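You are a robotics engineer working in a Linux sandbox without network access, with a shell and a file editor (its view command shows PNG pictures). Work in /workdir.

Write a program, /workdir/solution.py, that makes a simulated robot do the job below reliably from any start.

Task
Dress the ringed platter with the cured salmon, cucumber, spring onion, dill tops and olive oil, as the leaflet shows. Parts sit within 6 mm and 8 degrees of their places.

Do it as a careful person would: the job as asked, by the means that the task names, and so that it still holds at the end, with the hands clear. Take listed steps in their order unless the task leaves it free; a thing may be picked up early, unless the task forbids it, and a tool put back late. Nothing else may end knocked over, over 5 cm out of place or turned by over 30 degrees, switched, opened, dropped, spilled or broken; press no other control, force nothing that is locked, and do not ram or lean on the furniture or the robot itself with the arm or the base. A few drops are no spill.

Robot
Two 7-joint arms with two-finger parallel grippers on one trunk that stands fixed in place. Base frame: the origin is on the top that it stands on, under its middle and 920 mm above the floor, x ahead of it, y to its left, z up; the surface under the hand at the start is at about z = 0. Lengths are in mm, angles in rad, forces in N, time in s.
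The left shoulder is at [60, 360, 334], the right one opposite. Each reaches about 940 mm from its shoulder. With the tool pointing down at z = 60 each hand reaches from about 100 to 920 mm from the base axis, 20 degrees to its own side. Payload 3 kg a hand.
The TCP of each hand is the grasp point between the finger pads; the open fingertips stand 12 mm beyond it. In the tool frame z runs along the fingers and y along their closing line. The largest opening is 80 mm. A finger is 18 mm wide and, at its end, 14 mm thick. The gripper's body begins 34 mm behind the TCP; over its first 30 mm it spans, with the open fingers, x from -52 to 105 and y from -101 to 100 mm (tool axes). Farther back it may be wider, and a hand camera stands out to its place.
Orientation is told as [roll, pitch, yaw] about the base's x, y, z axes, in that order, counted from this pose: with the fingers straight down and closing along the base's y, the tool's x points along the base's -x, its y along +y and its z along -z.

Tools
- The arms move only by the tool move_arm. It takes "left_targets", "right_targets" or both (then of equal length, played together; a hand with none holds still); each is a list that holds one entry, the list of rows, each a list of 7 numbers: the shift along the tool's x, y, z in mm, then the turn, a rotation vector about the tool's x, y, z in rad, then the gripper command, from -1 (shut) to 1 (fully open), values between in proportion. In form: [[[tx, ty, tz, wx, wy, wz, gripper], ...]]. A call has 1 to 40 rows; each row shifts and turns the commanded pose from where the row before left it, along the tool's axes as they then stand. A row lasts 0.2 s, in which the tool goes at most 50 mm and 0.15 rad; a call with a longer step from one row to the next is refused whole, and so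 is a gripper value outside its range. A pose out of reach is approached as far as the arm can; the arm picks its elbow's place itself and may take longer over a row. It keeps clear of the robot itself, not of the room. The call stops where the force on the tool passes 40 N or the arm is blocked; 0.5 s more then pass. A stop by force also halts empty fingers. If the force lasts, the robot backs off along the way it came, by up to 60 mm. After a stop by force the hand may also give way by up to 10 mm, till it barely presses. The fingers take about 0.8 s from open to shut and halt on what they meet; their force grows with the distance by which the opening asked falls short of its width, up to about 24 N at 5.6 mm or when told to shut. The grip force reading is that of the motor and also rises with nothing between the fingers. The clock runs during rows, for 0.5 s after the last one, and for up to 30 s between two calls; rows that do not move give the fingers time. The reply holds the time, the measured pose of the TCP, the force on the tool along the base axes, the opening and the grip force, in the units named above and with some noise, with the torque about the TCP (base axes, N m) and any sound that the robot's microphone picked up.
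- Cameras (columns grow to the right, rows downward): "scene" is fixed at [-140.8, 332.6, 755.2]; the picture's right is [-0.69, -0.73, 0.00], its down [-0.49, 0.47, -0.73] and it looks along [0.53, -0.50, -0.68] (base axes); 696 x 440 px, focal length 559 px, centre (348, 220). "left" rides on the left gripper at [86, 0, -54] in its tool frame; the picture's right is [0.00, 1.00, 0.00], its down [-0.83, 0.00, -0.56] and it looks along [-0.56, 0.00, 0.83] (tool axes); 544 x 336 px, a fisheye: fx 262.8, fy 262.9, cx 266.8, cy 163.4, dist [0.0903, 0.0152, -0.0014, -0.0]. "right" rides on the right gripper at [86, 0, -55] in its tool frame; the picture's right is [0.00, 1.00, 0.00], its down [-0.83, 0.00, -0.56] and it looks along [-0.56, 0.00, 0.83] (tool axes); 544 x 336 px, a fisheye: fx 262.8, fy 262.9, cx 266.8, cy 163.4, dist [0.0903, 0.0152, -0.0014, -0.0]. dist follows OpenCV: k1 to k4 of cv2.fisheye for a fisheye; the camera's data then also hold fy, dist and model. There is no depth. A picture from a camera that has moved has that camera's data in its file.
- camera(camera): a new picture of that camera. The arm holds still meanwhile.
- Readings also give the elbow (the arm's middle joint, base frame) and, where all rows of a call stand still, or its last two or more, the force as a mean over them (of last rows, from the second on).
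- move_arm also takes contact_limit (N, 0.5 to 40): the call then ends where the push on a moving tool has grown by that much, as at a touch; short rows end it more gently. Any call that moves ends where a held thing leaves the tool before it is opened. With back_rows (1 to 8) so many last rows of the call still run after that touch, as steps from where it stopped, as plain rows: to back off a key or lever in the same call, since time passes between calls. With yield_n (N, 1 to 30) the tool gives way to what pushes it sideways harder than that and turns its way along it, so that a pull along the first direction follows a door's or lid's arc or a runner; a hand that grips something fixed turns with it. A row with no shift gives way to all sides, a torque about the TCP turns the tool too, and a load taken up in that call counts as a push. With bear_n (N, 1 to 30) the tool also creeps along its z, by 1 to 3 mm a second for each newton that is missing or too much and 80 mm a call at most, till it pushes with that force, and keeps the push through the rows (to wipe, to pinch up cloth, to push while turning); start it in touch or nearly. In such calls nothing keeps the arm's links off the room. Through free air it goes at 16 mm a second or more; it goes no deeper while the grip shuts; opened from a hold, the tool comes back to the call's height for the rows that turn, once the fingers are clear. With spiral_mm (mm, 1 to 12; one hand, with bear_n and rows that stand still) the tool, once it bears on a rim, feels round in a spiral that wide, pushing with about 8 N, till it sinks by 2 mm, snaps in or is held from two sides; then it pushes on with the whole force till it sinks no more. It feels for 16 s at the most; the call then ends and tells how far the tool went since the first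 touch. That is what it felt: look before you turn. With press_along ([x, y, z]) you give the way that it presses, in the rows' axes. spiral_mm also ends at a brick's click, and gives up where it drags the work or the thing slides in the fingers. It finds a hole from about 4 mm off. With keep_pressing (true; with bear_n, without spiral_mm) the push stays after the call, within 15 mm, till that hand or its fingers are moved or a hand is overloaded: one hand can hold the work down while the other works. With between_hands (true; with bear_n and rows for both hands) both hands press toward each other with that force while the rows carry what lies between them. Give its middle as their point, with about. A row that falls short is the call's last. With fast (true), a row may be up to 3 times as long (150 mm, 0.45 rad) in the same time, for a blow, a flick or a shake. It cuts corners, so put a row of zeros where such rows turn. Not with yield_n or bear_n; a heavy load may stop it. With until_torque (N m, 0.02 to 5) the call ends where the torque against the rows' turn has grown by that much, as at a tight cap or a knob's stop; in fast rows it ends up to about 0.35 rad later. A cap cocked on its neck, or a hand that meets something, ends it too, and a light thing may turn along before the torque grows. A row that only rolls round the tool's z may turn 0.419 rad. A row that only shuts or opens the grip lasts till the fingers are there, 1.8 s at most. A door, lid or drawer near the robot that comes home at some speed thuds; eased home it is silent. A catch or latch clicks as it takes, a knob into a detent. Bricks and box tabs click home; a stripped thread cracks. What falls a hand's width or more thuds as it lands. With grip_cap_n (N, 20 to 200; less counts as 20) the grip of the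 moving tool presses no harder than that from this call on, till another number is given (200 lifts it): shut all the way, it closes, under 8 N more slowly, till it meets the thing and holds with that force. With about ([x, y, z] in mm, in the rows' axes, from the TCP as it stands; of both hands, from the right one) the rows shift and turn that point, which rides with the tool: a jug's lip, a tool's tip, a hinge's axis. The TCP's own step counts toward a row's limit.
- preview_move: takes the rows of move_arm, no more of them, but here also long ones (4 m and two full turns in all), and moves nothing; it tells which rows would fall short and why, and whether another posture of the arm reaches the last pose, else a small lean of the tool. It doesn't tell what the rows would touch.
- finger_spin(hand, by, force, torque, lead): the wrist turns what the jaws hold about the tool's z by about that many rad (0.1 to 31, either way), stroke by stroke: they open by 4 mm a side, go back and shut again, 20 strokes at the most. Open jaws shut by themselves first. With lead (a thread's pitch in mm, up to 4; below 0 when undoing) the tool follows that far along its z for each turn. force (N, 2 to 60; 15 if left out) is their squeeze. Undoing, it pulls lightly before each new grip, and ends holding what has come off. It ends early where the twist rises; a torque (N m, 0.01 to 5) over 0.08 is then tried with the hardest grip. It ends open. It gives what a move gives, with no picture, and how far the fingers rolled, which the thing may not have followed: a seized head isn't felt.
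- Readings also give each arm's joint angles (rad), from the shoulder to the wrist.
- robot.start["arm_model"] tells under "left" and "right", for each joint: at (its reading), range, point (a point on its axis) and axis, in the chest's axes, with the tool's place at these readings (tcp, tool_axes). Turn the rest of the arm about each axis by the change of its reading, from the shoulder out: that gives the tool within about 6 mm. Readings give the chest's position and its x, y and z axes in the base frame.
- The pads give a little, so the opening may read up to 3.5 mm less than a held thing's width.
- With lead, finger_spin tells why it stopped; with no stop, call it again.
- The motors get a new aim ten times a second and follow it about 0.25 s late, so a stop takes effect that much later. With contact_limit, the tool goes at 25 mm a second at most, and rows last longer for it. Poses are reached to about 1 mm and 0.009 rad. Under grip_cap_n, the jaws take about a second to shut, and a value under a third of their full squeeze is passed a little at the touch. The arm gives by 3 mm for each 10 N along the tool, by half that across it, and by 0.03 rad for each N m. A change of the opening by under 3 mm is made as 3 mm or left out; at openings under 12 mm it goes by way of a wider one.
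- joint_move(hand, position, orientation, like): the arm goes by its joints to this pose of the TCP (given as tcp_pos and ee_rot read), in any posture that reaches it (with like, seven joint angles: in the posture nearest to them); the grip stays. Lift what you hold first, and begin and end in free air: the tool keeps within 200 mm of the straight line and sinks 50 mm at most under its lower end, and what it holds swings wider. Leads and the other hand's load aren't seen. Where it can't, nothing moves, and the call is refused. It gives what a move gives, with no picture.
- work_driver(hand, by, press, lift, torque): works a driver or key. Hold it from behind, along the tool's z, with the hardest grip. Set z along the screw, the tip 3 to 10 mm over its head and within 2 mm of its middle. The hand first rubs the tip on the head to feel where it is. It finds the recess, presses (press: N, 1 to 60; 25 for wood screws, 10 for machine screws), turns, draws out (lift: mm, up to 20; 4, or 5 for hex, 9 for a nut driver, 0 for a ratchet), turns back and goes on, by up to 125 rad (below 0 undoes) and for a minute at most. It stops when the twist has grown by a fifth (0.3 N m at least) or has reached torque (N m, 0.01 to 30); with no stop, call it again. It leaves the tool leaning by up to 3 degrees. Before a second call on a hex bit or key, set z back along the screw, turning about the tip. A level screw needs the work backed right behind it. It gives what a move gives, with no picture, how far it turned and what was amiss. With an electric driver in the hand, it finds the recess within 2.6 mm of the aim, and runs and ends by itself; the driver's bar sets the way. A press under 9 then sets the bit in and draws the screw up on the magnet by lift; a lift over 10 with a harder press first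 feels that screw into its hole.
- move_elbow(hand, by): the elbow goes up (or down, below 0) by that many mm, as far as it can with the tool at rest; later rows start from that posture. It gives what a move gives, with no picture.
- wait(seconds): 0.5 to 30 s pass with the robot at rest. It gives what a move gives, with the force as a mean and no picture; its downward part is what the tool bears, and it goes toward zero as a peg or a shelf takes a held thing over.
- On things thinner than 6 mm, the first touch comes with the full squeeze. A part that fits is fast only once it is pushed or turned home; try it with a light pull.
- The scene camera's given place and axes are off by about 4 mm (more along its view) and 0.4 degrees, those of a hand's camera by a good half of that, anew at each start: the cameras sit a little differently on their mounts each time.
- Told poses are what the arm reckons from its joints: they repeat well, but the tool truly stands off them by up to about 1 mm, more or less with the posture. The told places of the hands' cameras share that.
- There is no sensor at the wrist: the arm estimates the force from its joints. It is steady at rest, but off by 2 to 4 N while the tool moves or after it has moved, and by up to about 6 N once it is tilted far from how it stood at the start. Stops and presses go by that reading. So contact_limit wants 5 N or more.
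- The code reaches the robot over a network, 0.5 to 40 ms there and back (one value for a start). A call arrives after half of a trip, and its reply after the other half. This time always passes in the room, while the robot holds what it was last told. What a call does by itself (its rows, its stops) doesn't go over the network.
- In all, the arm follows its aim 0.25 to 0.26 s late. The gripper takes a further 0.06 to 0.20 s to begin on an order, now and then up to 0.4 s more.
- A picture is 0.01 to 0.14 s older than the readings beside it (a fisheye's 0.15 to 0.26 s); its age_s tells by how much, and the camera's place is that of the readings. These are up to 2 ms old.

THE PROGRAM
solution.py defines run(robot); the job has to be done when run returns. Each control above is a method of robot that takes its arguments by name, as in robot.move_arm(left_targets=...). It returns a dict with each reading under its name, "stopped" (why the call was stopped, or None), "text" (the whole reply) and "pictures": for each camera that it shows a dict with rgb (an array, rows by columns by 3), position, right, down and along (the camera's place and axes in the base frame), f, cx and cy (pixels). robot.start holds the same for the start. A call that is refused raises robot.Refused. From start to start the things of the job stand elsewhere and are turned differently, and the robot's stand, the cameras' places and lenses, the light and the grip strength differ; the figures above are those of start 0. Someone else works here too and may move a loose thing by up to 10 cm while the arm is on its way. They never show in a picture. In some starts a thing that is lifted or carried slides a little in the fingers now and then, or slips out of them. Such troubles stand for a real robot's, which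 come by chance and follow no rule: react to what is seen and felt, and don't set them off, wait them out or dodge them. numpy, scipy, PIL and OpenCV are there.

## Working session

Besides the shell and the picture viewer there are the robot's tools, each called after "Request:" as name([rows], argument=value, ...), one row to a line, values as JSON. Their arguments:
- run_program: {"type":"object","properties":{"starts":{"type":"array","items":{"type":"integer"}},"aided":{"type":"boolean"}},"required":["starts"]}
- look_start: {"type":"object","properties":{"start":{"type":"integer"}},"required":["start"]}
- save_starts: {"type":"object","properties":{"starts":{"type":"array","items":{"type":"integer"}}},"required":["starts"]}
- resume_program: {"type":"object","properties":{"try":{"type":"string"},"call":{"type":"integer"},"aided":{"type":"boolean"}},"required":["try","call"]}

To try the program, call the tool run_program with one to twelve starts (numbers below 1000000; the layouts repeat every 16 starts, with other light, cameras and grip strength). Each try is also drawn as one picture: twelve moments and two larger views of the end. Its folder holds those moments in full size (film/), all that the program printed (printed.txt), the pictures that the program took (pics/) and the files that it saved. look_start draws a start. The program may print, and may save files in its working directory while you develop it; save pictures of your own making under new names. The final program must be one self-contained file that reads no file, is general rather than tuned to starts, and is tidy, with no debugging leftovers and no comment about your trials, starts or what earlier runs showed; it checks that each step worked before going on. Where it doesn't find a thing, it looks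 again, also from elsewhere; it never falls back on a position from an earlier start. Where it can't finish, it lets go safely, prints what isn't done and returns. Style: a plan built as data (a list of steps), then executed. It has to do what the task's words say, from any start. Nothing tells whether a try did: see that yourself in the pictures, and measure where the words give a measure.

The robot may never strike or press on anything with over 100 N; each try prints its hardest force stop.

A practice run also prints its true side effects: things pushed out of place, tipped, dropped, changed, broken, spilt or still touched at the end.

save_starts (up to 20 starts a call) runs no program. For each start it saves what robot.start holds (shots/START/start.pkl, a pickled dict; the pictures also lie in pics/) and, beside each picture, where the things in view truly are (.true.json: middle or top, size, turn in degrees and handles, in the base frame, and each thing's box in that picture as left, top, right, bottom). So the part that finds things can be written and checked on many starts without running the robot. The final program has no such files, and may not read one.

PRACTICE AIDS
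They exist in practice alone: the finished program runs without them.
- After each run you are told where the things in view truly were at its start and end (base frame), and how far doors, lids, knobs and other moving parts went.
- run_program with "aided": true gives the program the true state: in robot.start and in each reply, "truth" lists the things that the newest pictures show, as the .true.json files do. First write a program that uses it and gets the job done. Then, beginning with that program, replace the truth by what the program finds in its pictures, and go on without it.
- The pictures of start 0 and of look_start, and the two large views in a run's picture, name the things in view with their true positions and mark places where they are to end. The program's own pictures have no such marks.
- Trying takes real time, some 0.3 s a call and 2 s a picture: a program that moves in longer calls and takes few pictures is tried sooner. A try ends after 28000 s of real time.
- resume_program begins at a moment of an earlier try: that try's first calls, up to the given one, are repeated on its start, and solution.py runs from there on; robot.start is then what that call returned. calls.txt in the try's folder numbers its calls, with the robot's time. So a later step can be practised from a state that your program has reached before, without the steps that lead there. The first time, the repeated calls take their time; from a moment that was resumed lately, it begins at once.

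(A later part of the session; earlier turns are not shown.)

```bash
cd /workdir/dev; cat src/50_counter.py; cat x_dev.py; cat k.sh
```

```text
# ---------------------------------------------------------------- mapping the counter


def brightness(view):
    return view.rgb.min(-1)


def ring_pattern(views, middle):
    """How clearly six rings stand round `middle`, and the bearing of the foremost one."""
    bearings = np.arange(-30, 30, 0.5) * DEG
    centres = middle + RING_CIRCLE * heading(bearings[:, None] + np.arange(6) * np.pi / 3)
    radii = RING_RADIUS + np.array([-3.0, 0.0, 3.0])[:, None, None]
    points = centres[:, :, None, None] + circle(radii, RING_TOP, 24)
    level = np.log(consensus(views, points, brightness) + 10)
    ridge = np.clip(level[:, :, 1] - level[:, :, ::2].mean(2), -0.1, 0.1).mean((1, 2))
    return ridge.max() - np.median(ridge), bearings[np.argmax(ridge)]


def find_discs(views):
    """Middle and radius of each pale disc that is about as large as the platter."""
    level = consensus(views, map_points(PLATTER_RIM), brightness)
    pale = ramp(level / np.percentile(level, 93), 0.35, 0.6).astype(np.float32)
    radius = norm(np.stack(np.mgrid[-45:46, -45:46], -1)) * MAP_CELL
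    inside, around = radius < PLATTER_RADIUS - 2, np.abs(radius - PLATTER_RADIUS - 9) < 7
    score = cv2.filter2D(pale, -1, inside / inside.sum() - around / around.sum())
    peaks = (score == ndimage.maximum_filter(score, 50)) & (score > 0.55)
    for middle in map_points(0)[peaks]:
        with suppress(Setback):
            yield fit_rim(views, middle)


def rim_edges(view, middle, radius, reach):
    """Where a pale disc's rim is seen: directions from its middle, pixels and pixel normals."""
    outward = circle(1.0, 0, 120)
    steps = np.linspace(-reach, reach, 61)
    points = middle + PLATTER_RIM * UP + outward[:, None] * (radius + steps)[:, None]
    spots = view.project(points)
    level = sample(brightness(view), spots)
    fall = -ndimage.gaussian_filter1d(level, 2.0, order=1) / np.percentile(level, 75)
    edge = spots[np.arange(len(spots)), fall.argmax(1)]
    good = view.shows(points, spots).all(1) & (level[:, -1] < 0.45 * level[:, 0])
    good &= fall.max(1) > 0.5 * np.percentile(fall.max(1), 75)
    along = unit(np.roll(spots[:, 30], 1, 0) - np.roll(spots[:, 30], -1, 0))
    return outward[good], edge[good], (along[:, ::-1] * [1, -1])[good]


def fit_rim(views, middle, lenses=()):
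    """Middle and radius of a pale disc. The `lenses` are calibrated on its rim as well."""
    def residuals(values, edges):
        for k, lens in enumerate(lenses):
            offset = values[3 + 6 * k:9 + 6 * k]
            lens.correction = pose(2.0 * offset[:3], rotation_matrix(0.25 * DEG * offset[3:]))
        misses = [((view.project([*values[:2], PLATTER_RIM] + values[2] * outward) - edge)
                   * normals).sum(-1) for view, (outward, edge, normals) in zip(views, edges)]
        known = [0.5 * len(lenses) * (values[2] - PLATTER_RADIUS)] * 40
        return np.concatenate(misses + [known, values[3:]])

    values = np.r_[middle[:2], PLATTER_RADIUS, np.zeros(6 * len(lenses))]
    for reach in (14, 7, 4):
        edges = [rim_edges(view, np.r_[values[:2], 0], values[2], reach) for view in views]
        if sum(len(edge[0]) for edge in edges) < 60:
            raise Setback("the rim of the platter does not show")
        values = least_squares(residuals, values, args=(edges,), loss="soft_l1").x
    return np.r_[values[:2], 0], values[2]


def register(view, scene):
    """Shift a view so that it shows the platter's rim where it is known to be.

    Returns the shift, which is how far the hand truly stands off, or None if the rim is not there.
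    """
    middle, total = scene.platter[:3, 3], np.zeros(3)
    for reach in (5, 3):
        outward, edge, normals = rim_edges(view, middle - total, scene.platter_radius, reach)
        points = middle + PLATTER_RIM * UP + scene.platter_radius * outward
        clear = ~scene.hides(points, view.eye)

        def misses(shift):
            across = ((view.project(points - shift) - edge) * normals).sum(-1)
            return np.r_[across[clear], shift]

        found = least_squares(misses, total, loss="cauchy", f_scale=0.7)
        if (np.abs(found.fun) < 1).sum() < 18:
            return None
        total = found.x
    view.told = shifted(view.told, total)
    return total


def platter_white(views, middle):
    points = middle + circle(np.array([10, 55, 68, 80])[:, None, None], PLATTER_FLOOR, 36)
    colours = [sample(view.rgb, view.project(points))[view.shows(points)] for view in views]
    return np.median(np.vstack(colours), 0)


def best_rectangle(evidence, middle):
    """Frame and sides of the rectangle round `middle` that takes in the most of a map."""
    step, half = 2.0, 130
    grid = np.moveaxis(step * np.mgrid[-half:half + 1, -half:half + 1, :1], 0, -1)[:, :, 0]
    found = []
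    for bearing in np.arange(-45, 45) * DEG:
        frame = pose(middle, turn(UP, bearing))
        image = map_lookup(evidence, carried(frame, grid))
        spans = np.array([(half - 15, half + 15)] * 2)
        for axis in (0, 1, 0, 1):
            total = np.cumsum(np.moveaxis(image, axis, 0)[:, slice(*spans[1 - axis])].sum(1))
            spans[axis] = total[:half].argmin() + 1, half + total[half:].argmax() + 1
        centre = pose([*(step * (spans.mean(1) - half - 0.5)), 0])
        found.append((np.ptp(total[spans[1] - 1]), frame @ centre, step * np.ptp(spans, axis=1)))
    return max(found, key=lambda entry: entry[0])[1:]


def find_leaflet(views, platter):
    """The frame at the middle of the leaflet's lower edge, or None."""
    cells = map_points(3)
    pale = (coloured(views, cells, "pale") > 0.6) & (cells[..., 0] > platter[0] + 110)
    pale &= np.abs(cells[..., 1] - platter[1]) < 330
    pale = ndimage.binary_opening(pale, np.ones((5, 25)))
    columns = np.flatnonzero(pale.any(0))
    edge = cells[pale.argmax(0)[columns], columns]
    normals = heading(np.arange(-30, 30.1, 0.5) * DEG)
    depths = normals @ edge.T
    if len(edge) < 80:
        return None
    on_line = np.abs(depths - np.median(depths, 1)[:, None]) < 2.5
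    best = np.argmax(ndimage.gaussian_filter1d(on_line.mean(1), 1.5))
    if on_line[best].sum() < 70:
        return None
    ends = edge[np.abs(depths[best] - np.median(depths[best])) < 9][[0, -1]]
    return pose(ends.mean(0) * [1, 1, 0], swing(np.eye(3)[0], normals[best] + [0, 1e-5, 0]))


def find_rack(views, scene):
    """The frame of the wooden rack, or None."""
    cells = map_points(RACK_SIZE[2])
    wood = coloured(views, cells, "wood").astype(np.float32)
    window = np.stack(np.mgrid[-42:43, -42:43], -1) * MAP_CELL
    best = (0.55, None)
    for bearing in np.arange(0, 180, 1.5) * DEG:
        off = rectangle_distance(window @ turn(UP, bearing)[:2, :2], RACK_SIZE)
        inside, around = ramp(off, 1.5, -1.5), between(off, 0, 15, 1.5)
        score = cv2.filter2D(wood, -1, inside / inside.sum() - around / around.sum())
        score *= scene.in_work_area(cells)
        if score.max() > best[0]:
            place = cells[np.unravel_index(score.argmax(), score.shape)] * [1, 1, 0]
            best = (score.max(), pose(place, turn(UP, bearing)))
    return best[1]


def map_surfaces(views, scene):
    """Enter other plates, the cutting boards and the bare counter in the scene."""
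    scene.plates = [(middle[:2], radius, PLATE_TOP) for middle, radius in find_discs(views)
                    if norm(middle - scene.platter[:3, 3]) > PLATTER_RADIUS]
    cells = map_points(BOARD_TOP)
    free = (scene.leaflet_distance(cells) > 12) & (scene.column_distance(cells) > 45)
    for middle, radius, _ in scene.discs():
        free &= norm(cells[..., :2] - middle) > radius + 8
    dark = coloured(views, cells, "dark")
    grey = consensus(views, cells, lambda view: np.maximum(view.mask("dark"), view.mask("grey")))
    scene.boards = np.full(MAP_SHAPE, 200.0)
    for colour in ("white", "blue"):
        evidence = np.where(free, coloured(views, cells, colour) - grey - 0.05, -1.0)
        seeds = ndimage.uniform_filter(evidence, 25) * scene.in_work_area(cells)
        while seeds.max() > 0.55:
            seed = np.unravel_index(seeds.argmax(), MAP_SHAPE)
            frame, sides = best_rectangle(evidence, cells[seed])
            off = rectangle_distance(carried(inverse(frame), cells), sides)
            seeds[off < 40] = 0
            if grey[off < -5].mean() < 0.2 and dark[np.abs(off - 10) < 5].mean() > 0.3:
                scene.boards = np.minimum(scene.boards, off)
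    scene.bare = MAP_CELL * ndimage.distance_transform_edt((dark > 0.3) & (scene.boards > 0))
# ---- development wrapper
import pickle,time,sys,copy,traceback
np.set_printoptions(precision=1,suppress=True,linewidth=200)
LOG=[];TR=[[]];CLOCK=[0];OUT=open('dev.txt','w')
def say(*a): print(f'{CLOCK[0]:6.0f} v{len(LOG)}',*a,file=OUT,flush=True)
def pp(p): return f'{p.kind.name[-4:]} {p.middle} t{p.tilt/DEG:.0f}' if p else 'None'
def near(p):
    T=[t for t in TR[0] if t['name'][-4:]==p.kind.name[-4:]]
    if not T: return ''
    t=min(T,key=lambda t:norm(p.middle-t['centre']));return f"| err {p.middle-t['centre']} T{t['tilt']}"
def ang(a,b): return round((np.degrees(np.arctan2(a[1],a[0])-np.arctan2(b[1],b[0]))+180)%360-180)
def raw(p): return p and (p.kind.name,p.foot,p.axis,p.step and PLAN.index(p.step))
def hook(cls,name,after=None,before=None):
    f=getattr(cls,name) if cls else globals()[name]
    def g(*a,**k):
        b=before and before(*a,**k)
        try: r=f(*a,**k)
        except Setback as e: say('  setback in',name,e);raise
        after and after(r,*a,**k);return r
    setattr(cls,name,g) if cls else globals().__setitem__(name,g)
_run=run;_print=print;SEEN=[]
def print(*a,**k):
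    if k: return _print(*a,**k)
    say('PRINT',*a);SEEN.append(a)
    if len(SEEN)<4 or 'views' in a: _print(*a)
def run(robot):
    t0=time.time();C=[]
    for n in ('camera','move_arm','joint_move','wait'):
        def w(f=getattr(robot,n),n=n,**k):
            d=f(**k);CLOCK[0]=d.get('time',CLOCK[0])
            if n=='camera': TR[0]=d.get('truth') or []
            if d.get('stopped'): say('  STOP',n,d['stopped'][11:75])
            return d
        setattr(robot,n,w)
    hook(Cook,'__init__',lambda r,s,*a:C.append(s))
    def view(r,s,picture,lens,tool,gap,bodies):
        arm=[a for a in C[0].arms if a.lens is lens][0];sc=C[0].scene
        tag=[f.name for f in traceback.extract_stack() if f.name not in('g','view','look','look_at','<listcomp>')][-3:]
        LOG.append(dict(picture=dict(picture,rgb=cv2.imencode('.png',picture['rgb'])[1]),tool=tool,gap=gap,bodies=bodies.astype(np.float32),tag=tag,side=arm.side,truth=TR[0],time=CLOCK[0],
            parts=[raw(p) for p in sc.parts],arms={a.side:dict(tool=a.tool,q=a.q,gap=a.gap,load=raw(a.load),opening=a.opening) for a in C[0].arms},step=STEP[0]))
    STEP=[None];hook(View,'__init__',view)
    def st(s,step): STEP[0]=PLAN.index(step);s.is_done(step) or say('==',describe(step))
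    hook(Cook,'attempt',before=st)
    hook(Lookout,'sweep',lambda r,s,*a:say('sweep',len(s.scene.parts),[pp(p) for p in s.scene.loose_parts()]))
    hook(Lookout,'inspect',lambda r,s,p:say('inspect',pp(r),r and near(r),'n',len(s.scene.parts)))
    hook(Lookout,'search_round',lambda r,s,p:say('search',p,len(s.scene.parts),pp(s.scene.parts[-1])))
    def desc(g,arms,p,seat):
        t=g.approach.tool;l=p.moved(inverse(t));h=carried(inverse(p.frame),t[None,:3,3])[0]
        say(f"plan {g.arm.side} {type(g.goal).__name__}{getattr(g.goal,'standing','')} cost {g.cost:.1f} lean {angle_between(t[:3,2],-UP)/DEG*np.sign(t[2,0]):.0f} axis {np.degrees(np.arctan2(l.axis[0],-l.axis[2])):.0f} h {h[2]:.0f} off {norm(h[:2]):.0f} w {g.holds.pinch.width}")
    hook(Cook,'choose_grasp',desc)
    hook(Arm,'set_gap',lambda r,s,*a:traceback.extract_stack()[-3].name=='squeeze' and (s.grip_force>.5 or s.asked_gap<33) and say('squeeze ask %.1f gap'%s.asked_gap,s.gap,'F',s.grip_force))
    hook(Arm,'move',lambda r,s,t,*a,**k:r>.8 and say('move short',(s.tool-t)[:3,3],'F',s.grip_force))
    hook(Arm,'travel');hook(Arm,'travel_to_any');hook(Cook,'take');hook(Cook,'deliver')
    def ft(r,guess,views,scene,doubt,but=()):
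        who=traceback.extract_stack()[-3].name
        if who in('grip','measure_seated','measure_load'): say(' fit',who,'moved',r[0].middle-guess.middle,'%.0f deg a%.2f'%(angle_between(r[0].axis,guess.axis)/DEG,r[1]),pp(r[0]),near(r[0]),*([a.error for a in C[0].arms] if who!='grip' else []))
    hook(None,'fit',ft)
    def state(arm,p=None):
        if p is None: robot.camera(camera=arm.other.side);p=arm.load.moved(arm.tool)
        T=[t for t in TR[0] if norm((np.array(t['centre'])-p.middle)[:2])<20];b=unit(p.belly*[1,1,0]);F=np.array([b,np.cross(UP,b)])
        d=[t for t in T if 'dill' in t['name']];s=[t for t in T if 'salmon' in t['name']]
        o=min((C[0].place(q) for q in PLAN[1:]),key=lambda q:norm((q-p.middle)[:2]))
        return ' '.join(f"{t['name'][0]} T{t['tilt']} {F@(t['centre']-o)} z{t['centre'][2]:.0f}" for t in d+s)
    hook(None,'measure_planted',lambda r,p,roll,vs:say('after',state(None,p).replace(' s T',' m%.1f s T'%(p.tilt/DEG if r else -1)) if TR[0] else 'm%.1f'%(p.tilt/DEG if r else -1),'dir',ang(p.axis,bushy_side(p)),'spin',[ang(heading(t['yaw']*DEG),bushy_side(p)) for t in TR[0] if 'dill' in t['name'] and norm(p.middle-t['centre'])<25]))
    hook(None,'plan_regrip',lambda g,arms,p:desc(g,arms,p,None))
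    hook(Cook,'lower',lambda r,s,arm,t:arm.load.kind is DILL and TR[0] and say('lowered',state(arm)))
    def lg(s,arm,way):
        l=arm.load
        if l.kind is DILL:
            if l.moved(arm.tool).tilt<.3 and TR[0]: say('before',state(arm))
            T=[t for t in TR[0] if 'dill' in t['name'] and norm(t['centre']-l.moved(arm.tool).middle)<40];sd=np.degrees(np.arctan2(arm.tool[1,0],arm.tool[0,0]));b=l.moved(arm.tool).belly
            say(f"release {arm.side} side {sd:.0f} gap {arm.gap} stem y {l.at(58)[1]:.1f} belly {(np.degrees(np.arctan2(b[1],b[0]))-sd+180)%360-180:.0f} spin",T and round((T[0]['yaw']-sd+180)%360-180))
    hook(Cook,'let_go',before=lg)
    hook(None,'is_gone',lambda r,p,*a:r and say('GONE',pp(p),traceback.extract_stack()[-3].name))
    EXTRA(locals())
    try: _run(robot)
    except Exception: say(traceback.format_exc());print(traceback.format_exc()[-600:])
    finally:
        sc=dict(vars(C[0].scene));sc['parts']=[raw(p) for p in sc['parts']]
        pickle.dump((LOG[:70],sc,{a.side:(a.lens.correction,a.lens.white) for a in C[0].arms}),open('log.pkl','wb'));[pickle.dump(LOG[i:i+70],open(f'log_{i:03d}.pkl','wb')) for i in range(70,len(LOG),70)];print(len(LOG),'views',round(time.time()-t0),'s');OUT.close()
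def EXTRA(env): pass
#!/bin/bash
# k.sh run kindword [exclude]: the log of the steps with that word
awk -v w="$2" '/ == /{on=index($0,w)} on' /workdir/runs/$1/dev.txt | grep -v -E "setback in|fit take|changed by as|the force on the tool changed|sweep|move short \[[- ]*[01]\.[0-9 ][- ]*[01]\.[0-9 ][- ]*[01]\.[0-9 ]?\]|${3:-zzzz}" | sed -E 's/ +/ /g; s/^ ?[0-9]+ //; s/\[ /[/g; s/fit measure_load moved/ML/; s/fit measure_seated moved/MS/; s/\] \[[-0-9. ]*\]$/]/; s/(T[0-9]+) \[.*/\1/; s/PRINT the [a-z ]* on /P /; s/ n 1[0-9]$//' | python3 -c "
import sys,re
last=''
for l in sys.stdin:
    l=l.rstrip();m=re.search(r'squeeze ask (\S+) gap (\S+) F (\S+)',l)
    if m: print(' '+'/'.join(m.groups()),end='');continue
    if ' ML ' in l and l.split()[:2]==last.split()[:2]: continue
    print('\n'+l[:120],end='');last=l
print()"
```

```bash
cd /workdir/dev; ./k.sh 067_start255 salmon "ML|MS|inspect|fit grip"; echo; ./k.sh 067_start249 salmon "ML|MS|inspect|fit grip"
```

```text
v92 == the salmon roll on ring 1
v95 plan right Seat cost 2.4 lean -0 axis 0 h 31 off 0 w 28.0 27.7/27.6/1.0 27.3/26.0/2.4
v98 ML [-0.6 1.2 0.8] 0 deg a0.84 roll [420.4 -119.8 89.4] t0 | err [-1.6 0.2 1.4] T0
v100 ML [-1.2 0.8 0.8] 0 deg a0.74 roll [419.2 -120.2 58.7] t0 | err [-1.8 -0.2 1.7] T0
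v102 MS [0.1 0.5 0. ] 0 deg a0.78 roll [420.4 -121.6 33.2] t0 | err [-1.6 -0.6 0.2] T0
v102 == the salmon roll on ring 3
v105 plan right Seat cost 2.6 lean 0 axis 0 h 31 off 0 w 28.0
v106 STOP move_arm row 1 (right hand): the held thing left the tool; the commanded 27.7/27.6/0.5 27.2/26.4/2.3
v108 ML [0.9 0.7 -0.4] 0 deg a0.60 roll [317.8 -60.7 89. ] t0 | err [-1.2 0.3 1. ] T0
v110 ML [1. 0.5 -0.4] 0 deg a0.67 roll [318. -60.8 57. ] t0 | err [-1. 0.2 -0. ] T0
v112 MS [0.4 -0.6 -0. ] 0 deg a0.64 roll [320.5 -62.2 32.9] t0 | err [-0.5 -1.2 -0.1] T0
v112 == the salmon roll on ring 5
v115 plan left Seat cost 3.7 lean -30 axis -30 h 34 off 0 w 28.0 27.7/27.9/1.1 27.3/27.3/0.1 26.9/26.7/0.9 26.5/22.0/18.2 27.3/27.0/0.1 26.8/27.0/0.0 26.3/26.0/1.4
v118 ML [-1.7 -0. -0.7] 0 deg a0.59 roll [313.9 -179.9 88.7] t0 | err [-2.1 0.1 0.7] T0
v120 ML [-2.1 0.8 -1.5] 0 deg a0.56 roll [313.1 -179.3 57. ] t0 | err [-2.9 0.7 0. ] T0
v122 ML [-1.3 1.6 -0.5] 0 deg a0.60 roll [314.1 -179. 57.8] t0 | err [-3.9 2. -1.2] T0
v124 MS [-1.1 -0.7 -0. ] 0 deg a0.54 roll [317.6 -179.7 32.7] t0 | err [-2.4 -0.7 -0.3] T0


v99 == the salmon roll on ring 1
v102 plan right Seat cost 2.6 lean -0 axis 0 h 31 off 0 w 28.0 27.7/23.8/15.8 28.5/28.3/0.1 28.0/28.3/0.0 27.5/27.6/0.3 27.0/26.9/0.5 26.5/26.6/1.4 26.2/23.8/19.0 27.0/26.6/0.2 26.5/26.9/0.2 26.0/26.2/0.4
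v103 STOP move_arm row 1 (right hand): the held thing left the tool; the commanded 25.5/25.5/0.9 25.2/22.0/17.5 26.0/25.9/1.1
v107 ML [-0.8 1.4 -0.3] 0 deg a0.71 roll [418.3 -219.1 88.7] t0 | err [-0.7 0.9 0.7] T0
v110 ML [-1.2 1.6 -0.2] 0 deg a0.74 roll [418.1 -219. 58.9] t0 | err [-0.9 1. 0.9] T0
v113 MS [-1.1 0.7 -0. ] 0 deg a0.65 roll [420.3 -218.7 32.9] t0 | err [-0.7 1.3 -0.1] T0
v113 == the salmon roll on ring 3
v116 plan right Seat cost 5.4 lean 42 axis 42 h 34 off 0 w 28.0 27.7/26.6/2.1
v119 ML [-0.2 -0.4 -0.2] 0 deg a0.67 roll [314. -161.5 88. ] t0 | err [-0. -0.5 -1. ] T0
v121 ML [-0.3 -0.8 -0.4] 0 deg a0.73 roll [313.8 -162.2 58.1] t0 | err [-0.2 -1.2 -0.9] T0
v123 MS [-1.5 0.1 0. ] 0 deg a0.74 roll [317.3 -162.2 34.3] t0 | err [-1.7 -0.2 1.3] T0
v123 == the salmon roll on ring 5
v128 plan right StopoverTrue cost 10.1 lean 42 axis -48 h 23 off 4 w 28.0 27.7/28.3/1.9
v132 plan right Seat cost 2.6 lean 0 axis -0 h 31 off 0 w 28.0 27.7/27.6/0.6 27.2/27.3/1.5 26.9/26.9/0.1 26.4/26.6/2.0
v135 ML [0.7 0.2 -0.7] 0 deg a0.88 roll [317.5 -281. 88.3] t0 | err [1.5 1. 2.3] T0
v137 ML [0.3 0.5 -0.3] 0 deg a0.84 roll [317.7 -279.7 57.8] t0 | err [1.7 1.3 2.8] T0
v137 STOP move_arm row 1 (right hand): the held thing left the tool; the commanded
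v139 MS [-0.1 -0.8 0. ] 0 deg a0.56 roll [318.8 -280.3 33.3] t0 | err [0.8 -0.3 0.3] T0
```

```bash
cd /workdir/dev; ls /workdir/runs/067_start255; cat /workdir/runs/067_start255/printed.txt; cat /workdir/runs/067_start249/printed.txt; head -5 /workdir/runs/067_start255/calls.txt
```

```text
calls.txt
dev.txt
film
film.png
log.pkl
log_070.pkl
log_140.pkl
log_210.pkl
pics
printed.txt
solution.py
219 views 1615 s
the olive oil dish on the middle ring: the olive oil dish is not where it was
the dill top on ring 1: it has slipped out of the fingers
the dill top on ring 5: it has slipped out of the fingers
302 views 2529 s
1 3.1 s joint_move
2 5.1 s joint_move
3 6.1 s wait
4 6.1 s camera
5 7.7 s joint_move
```

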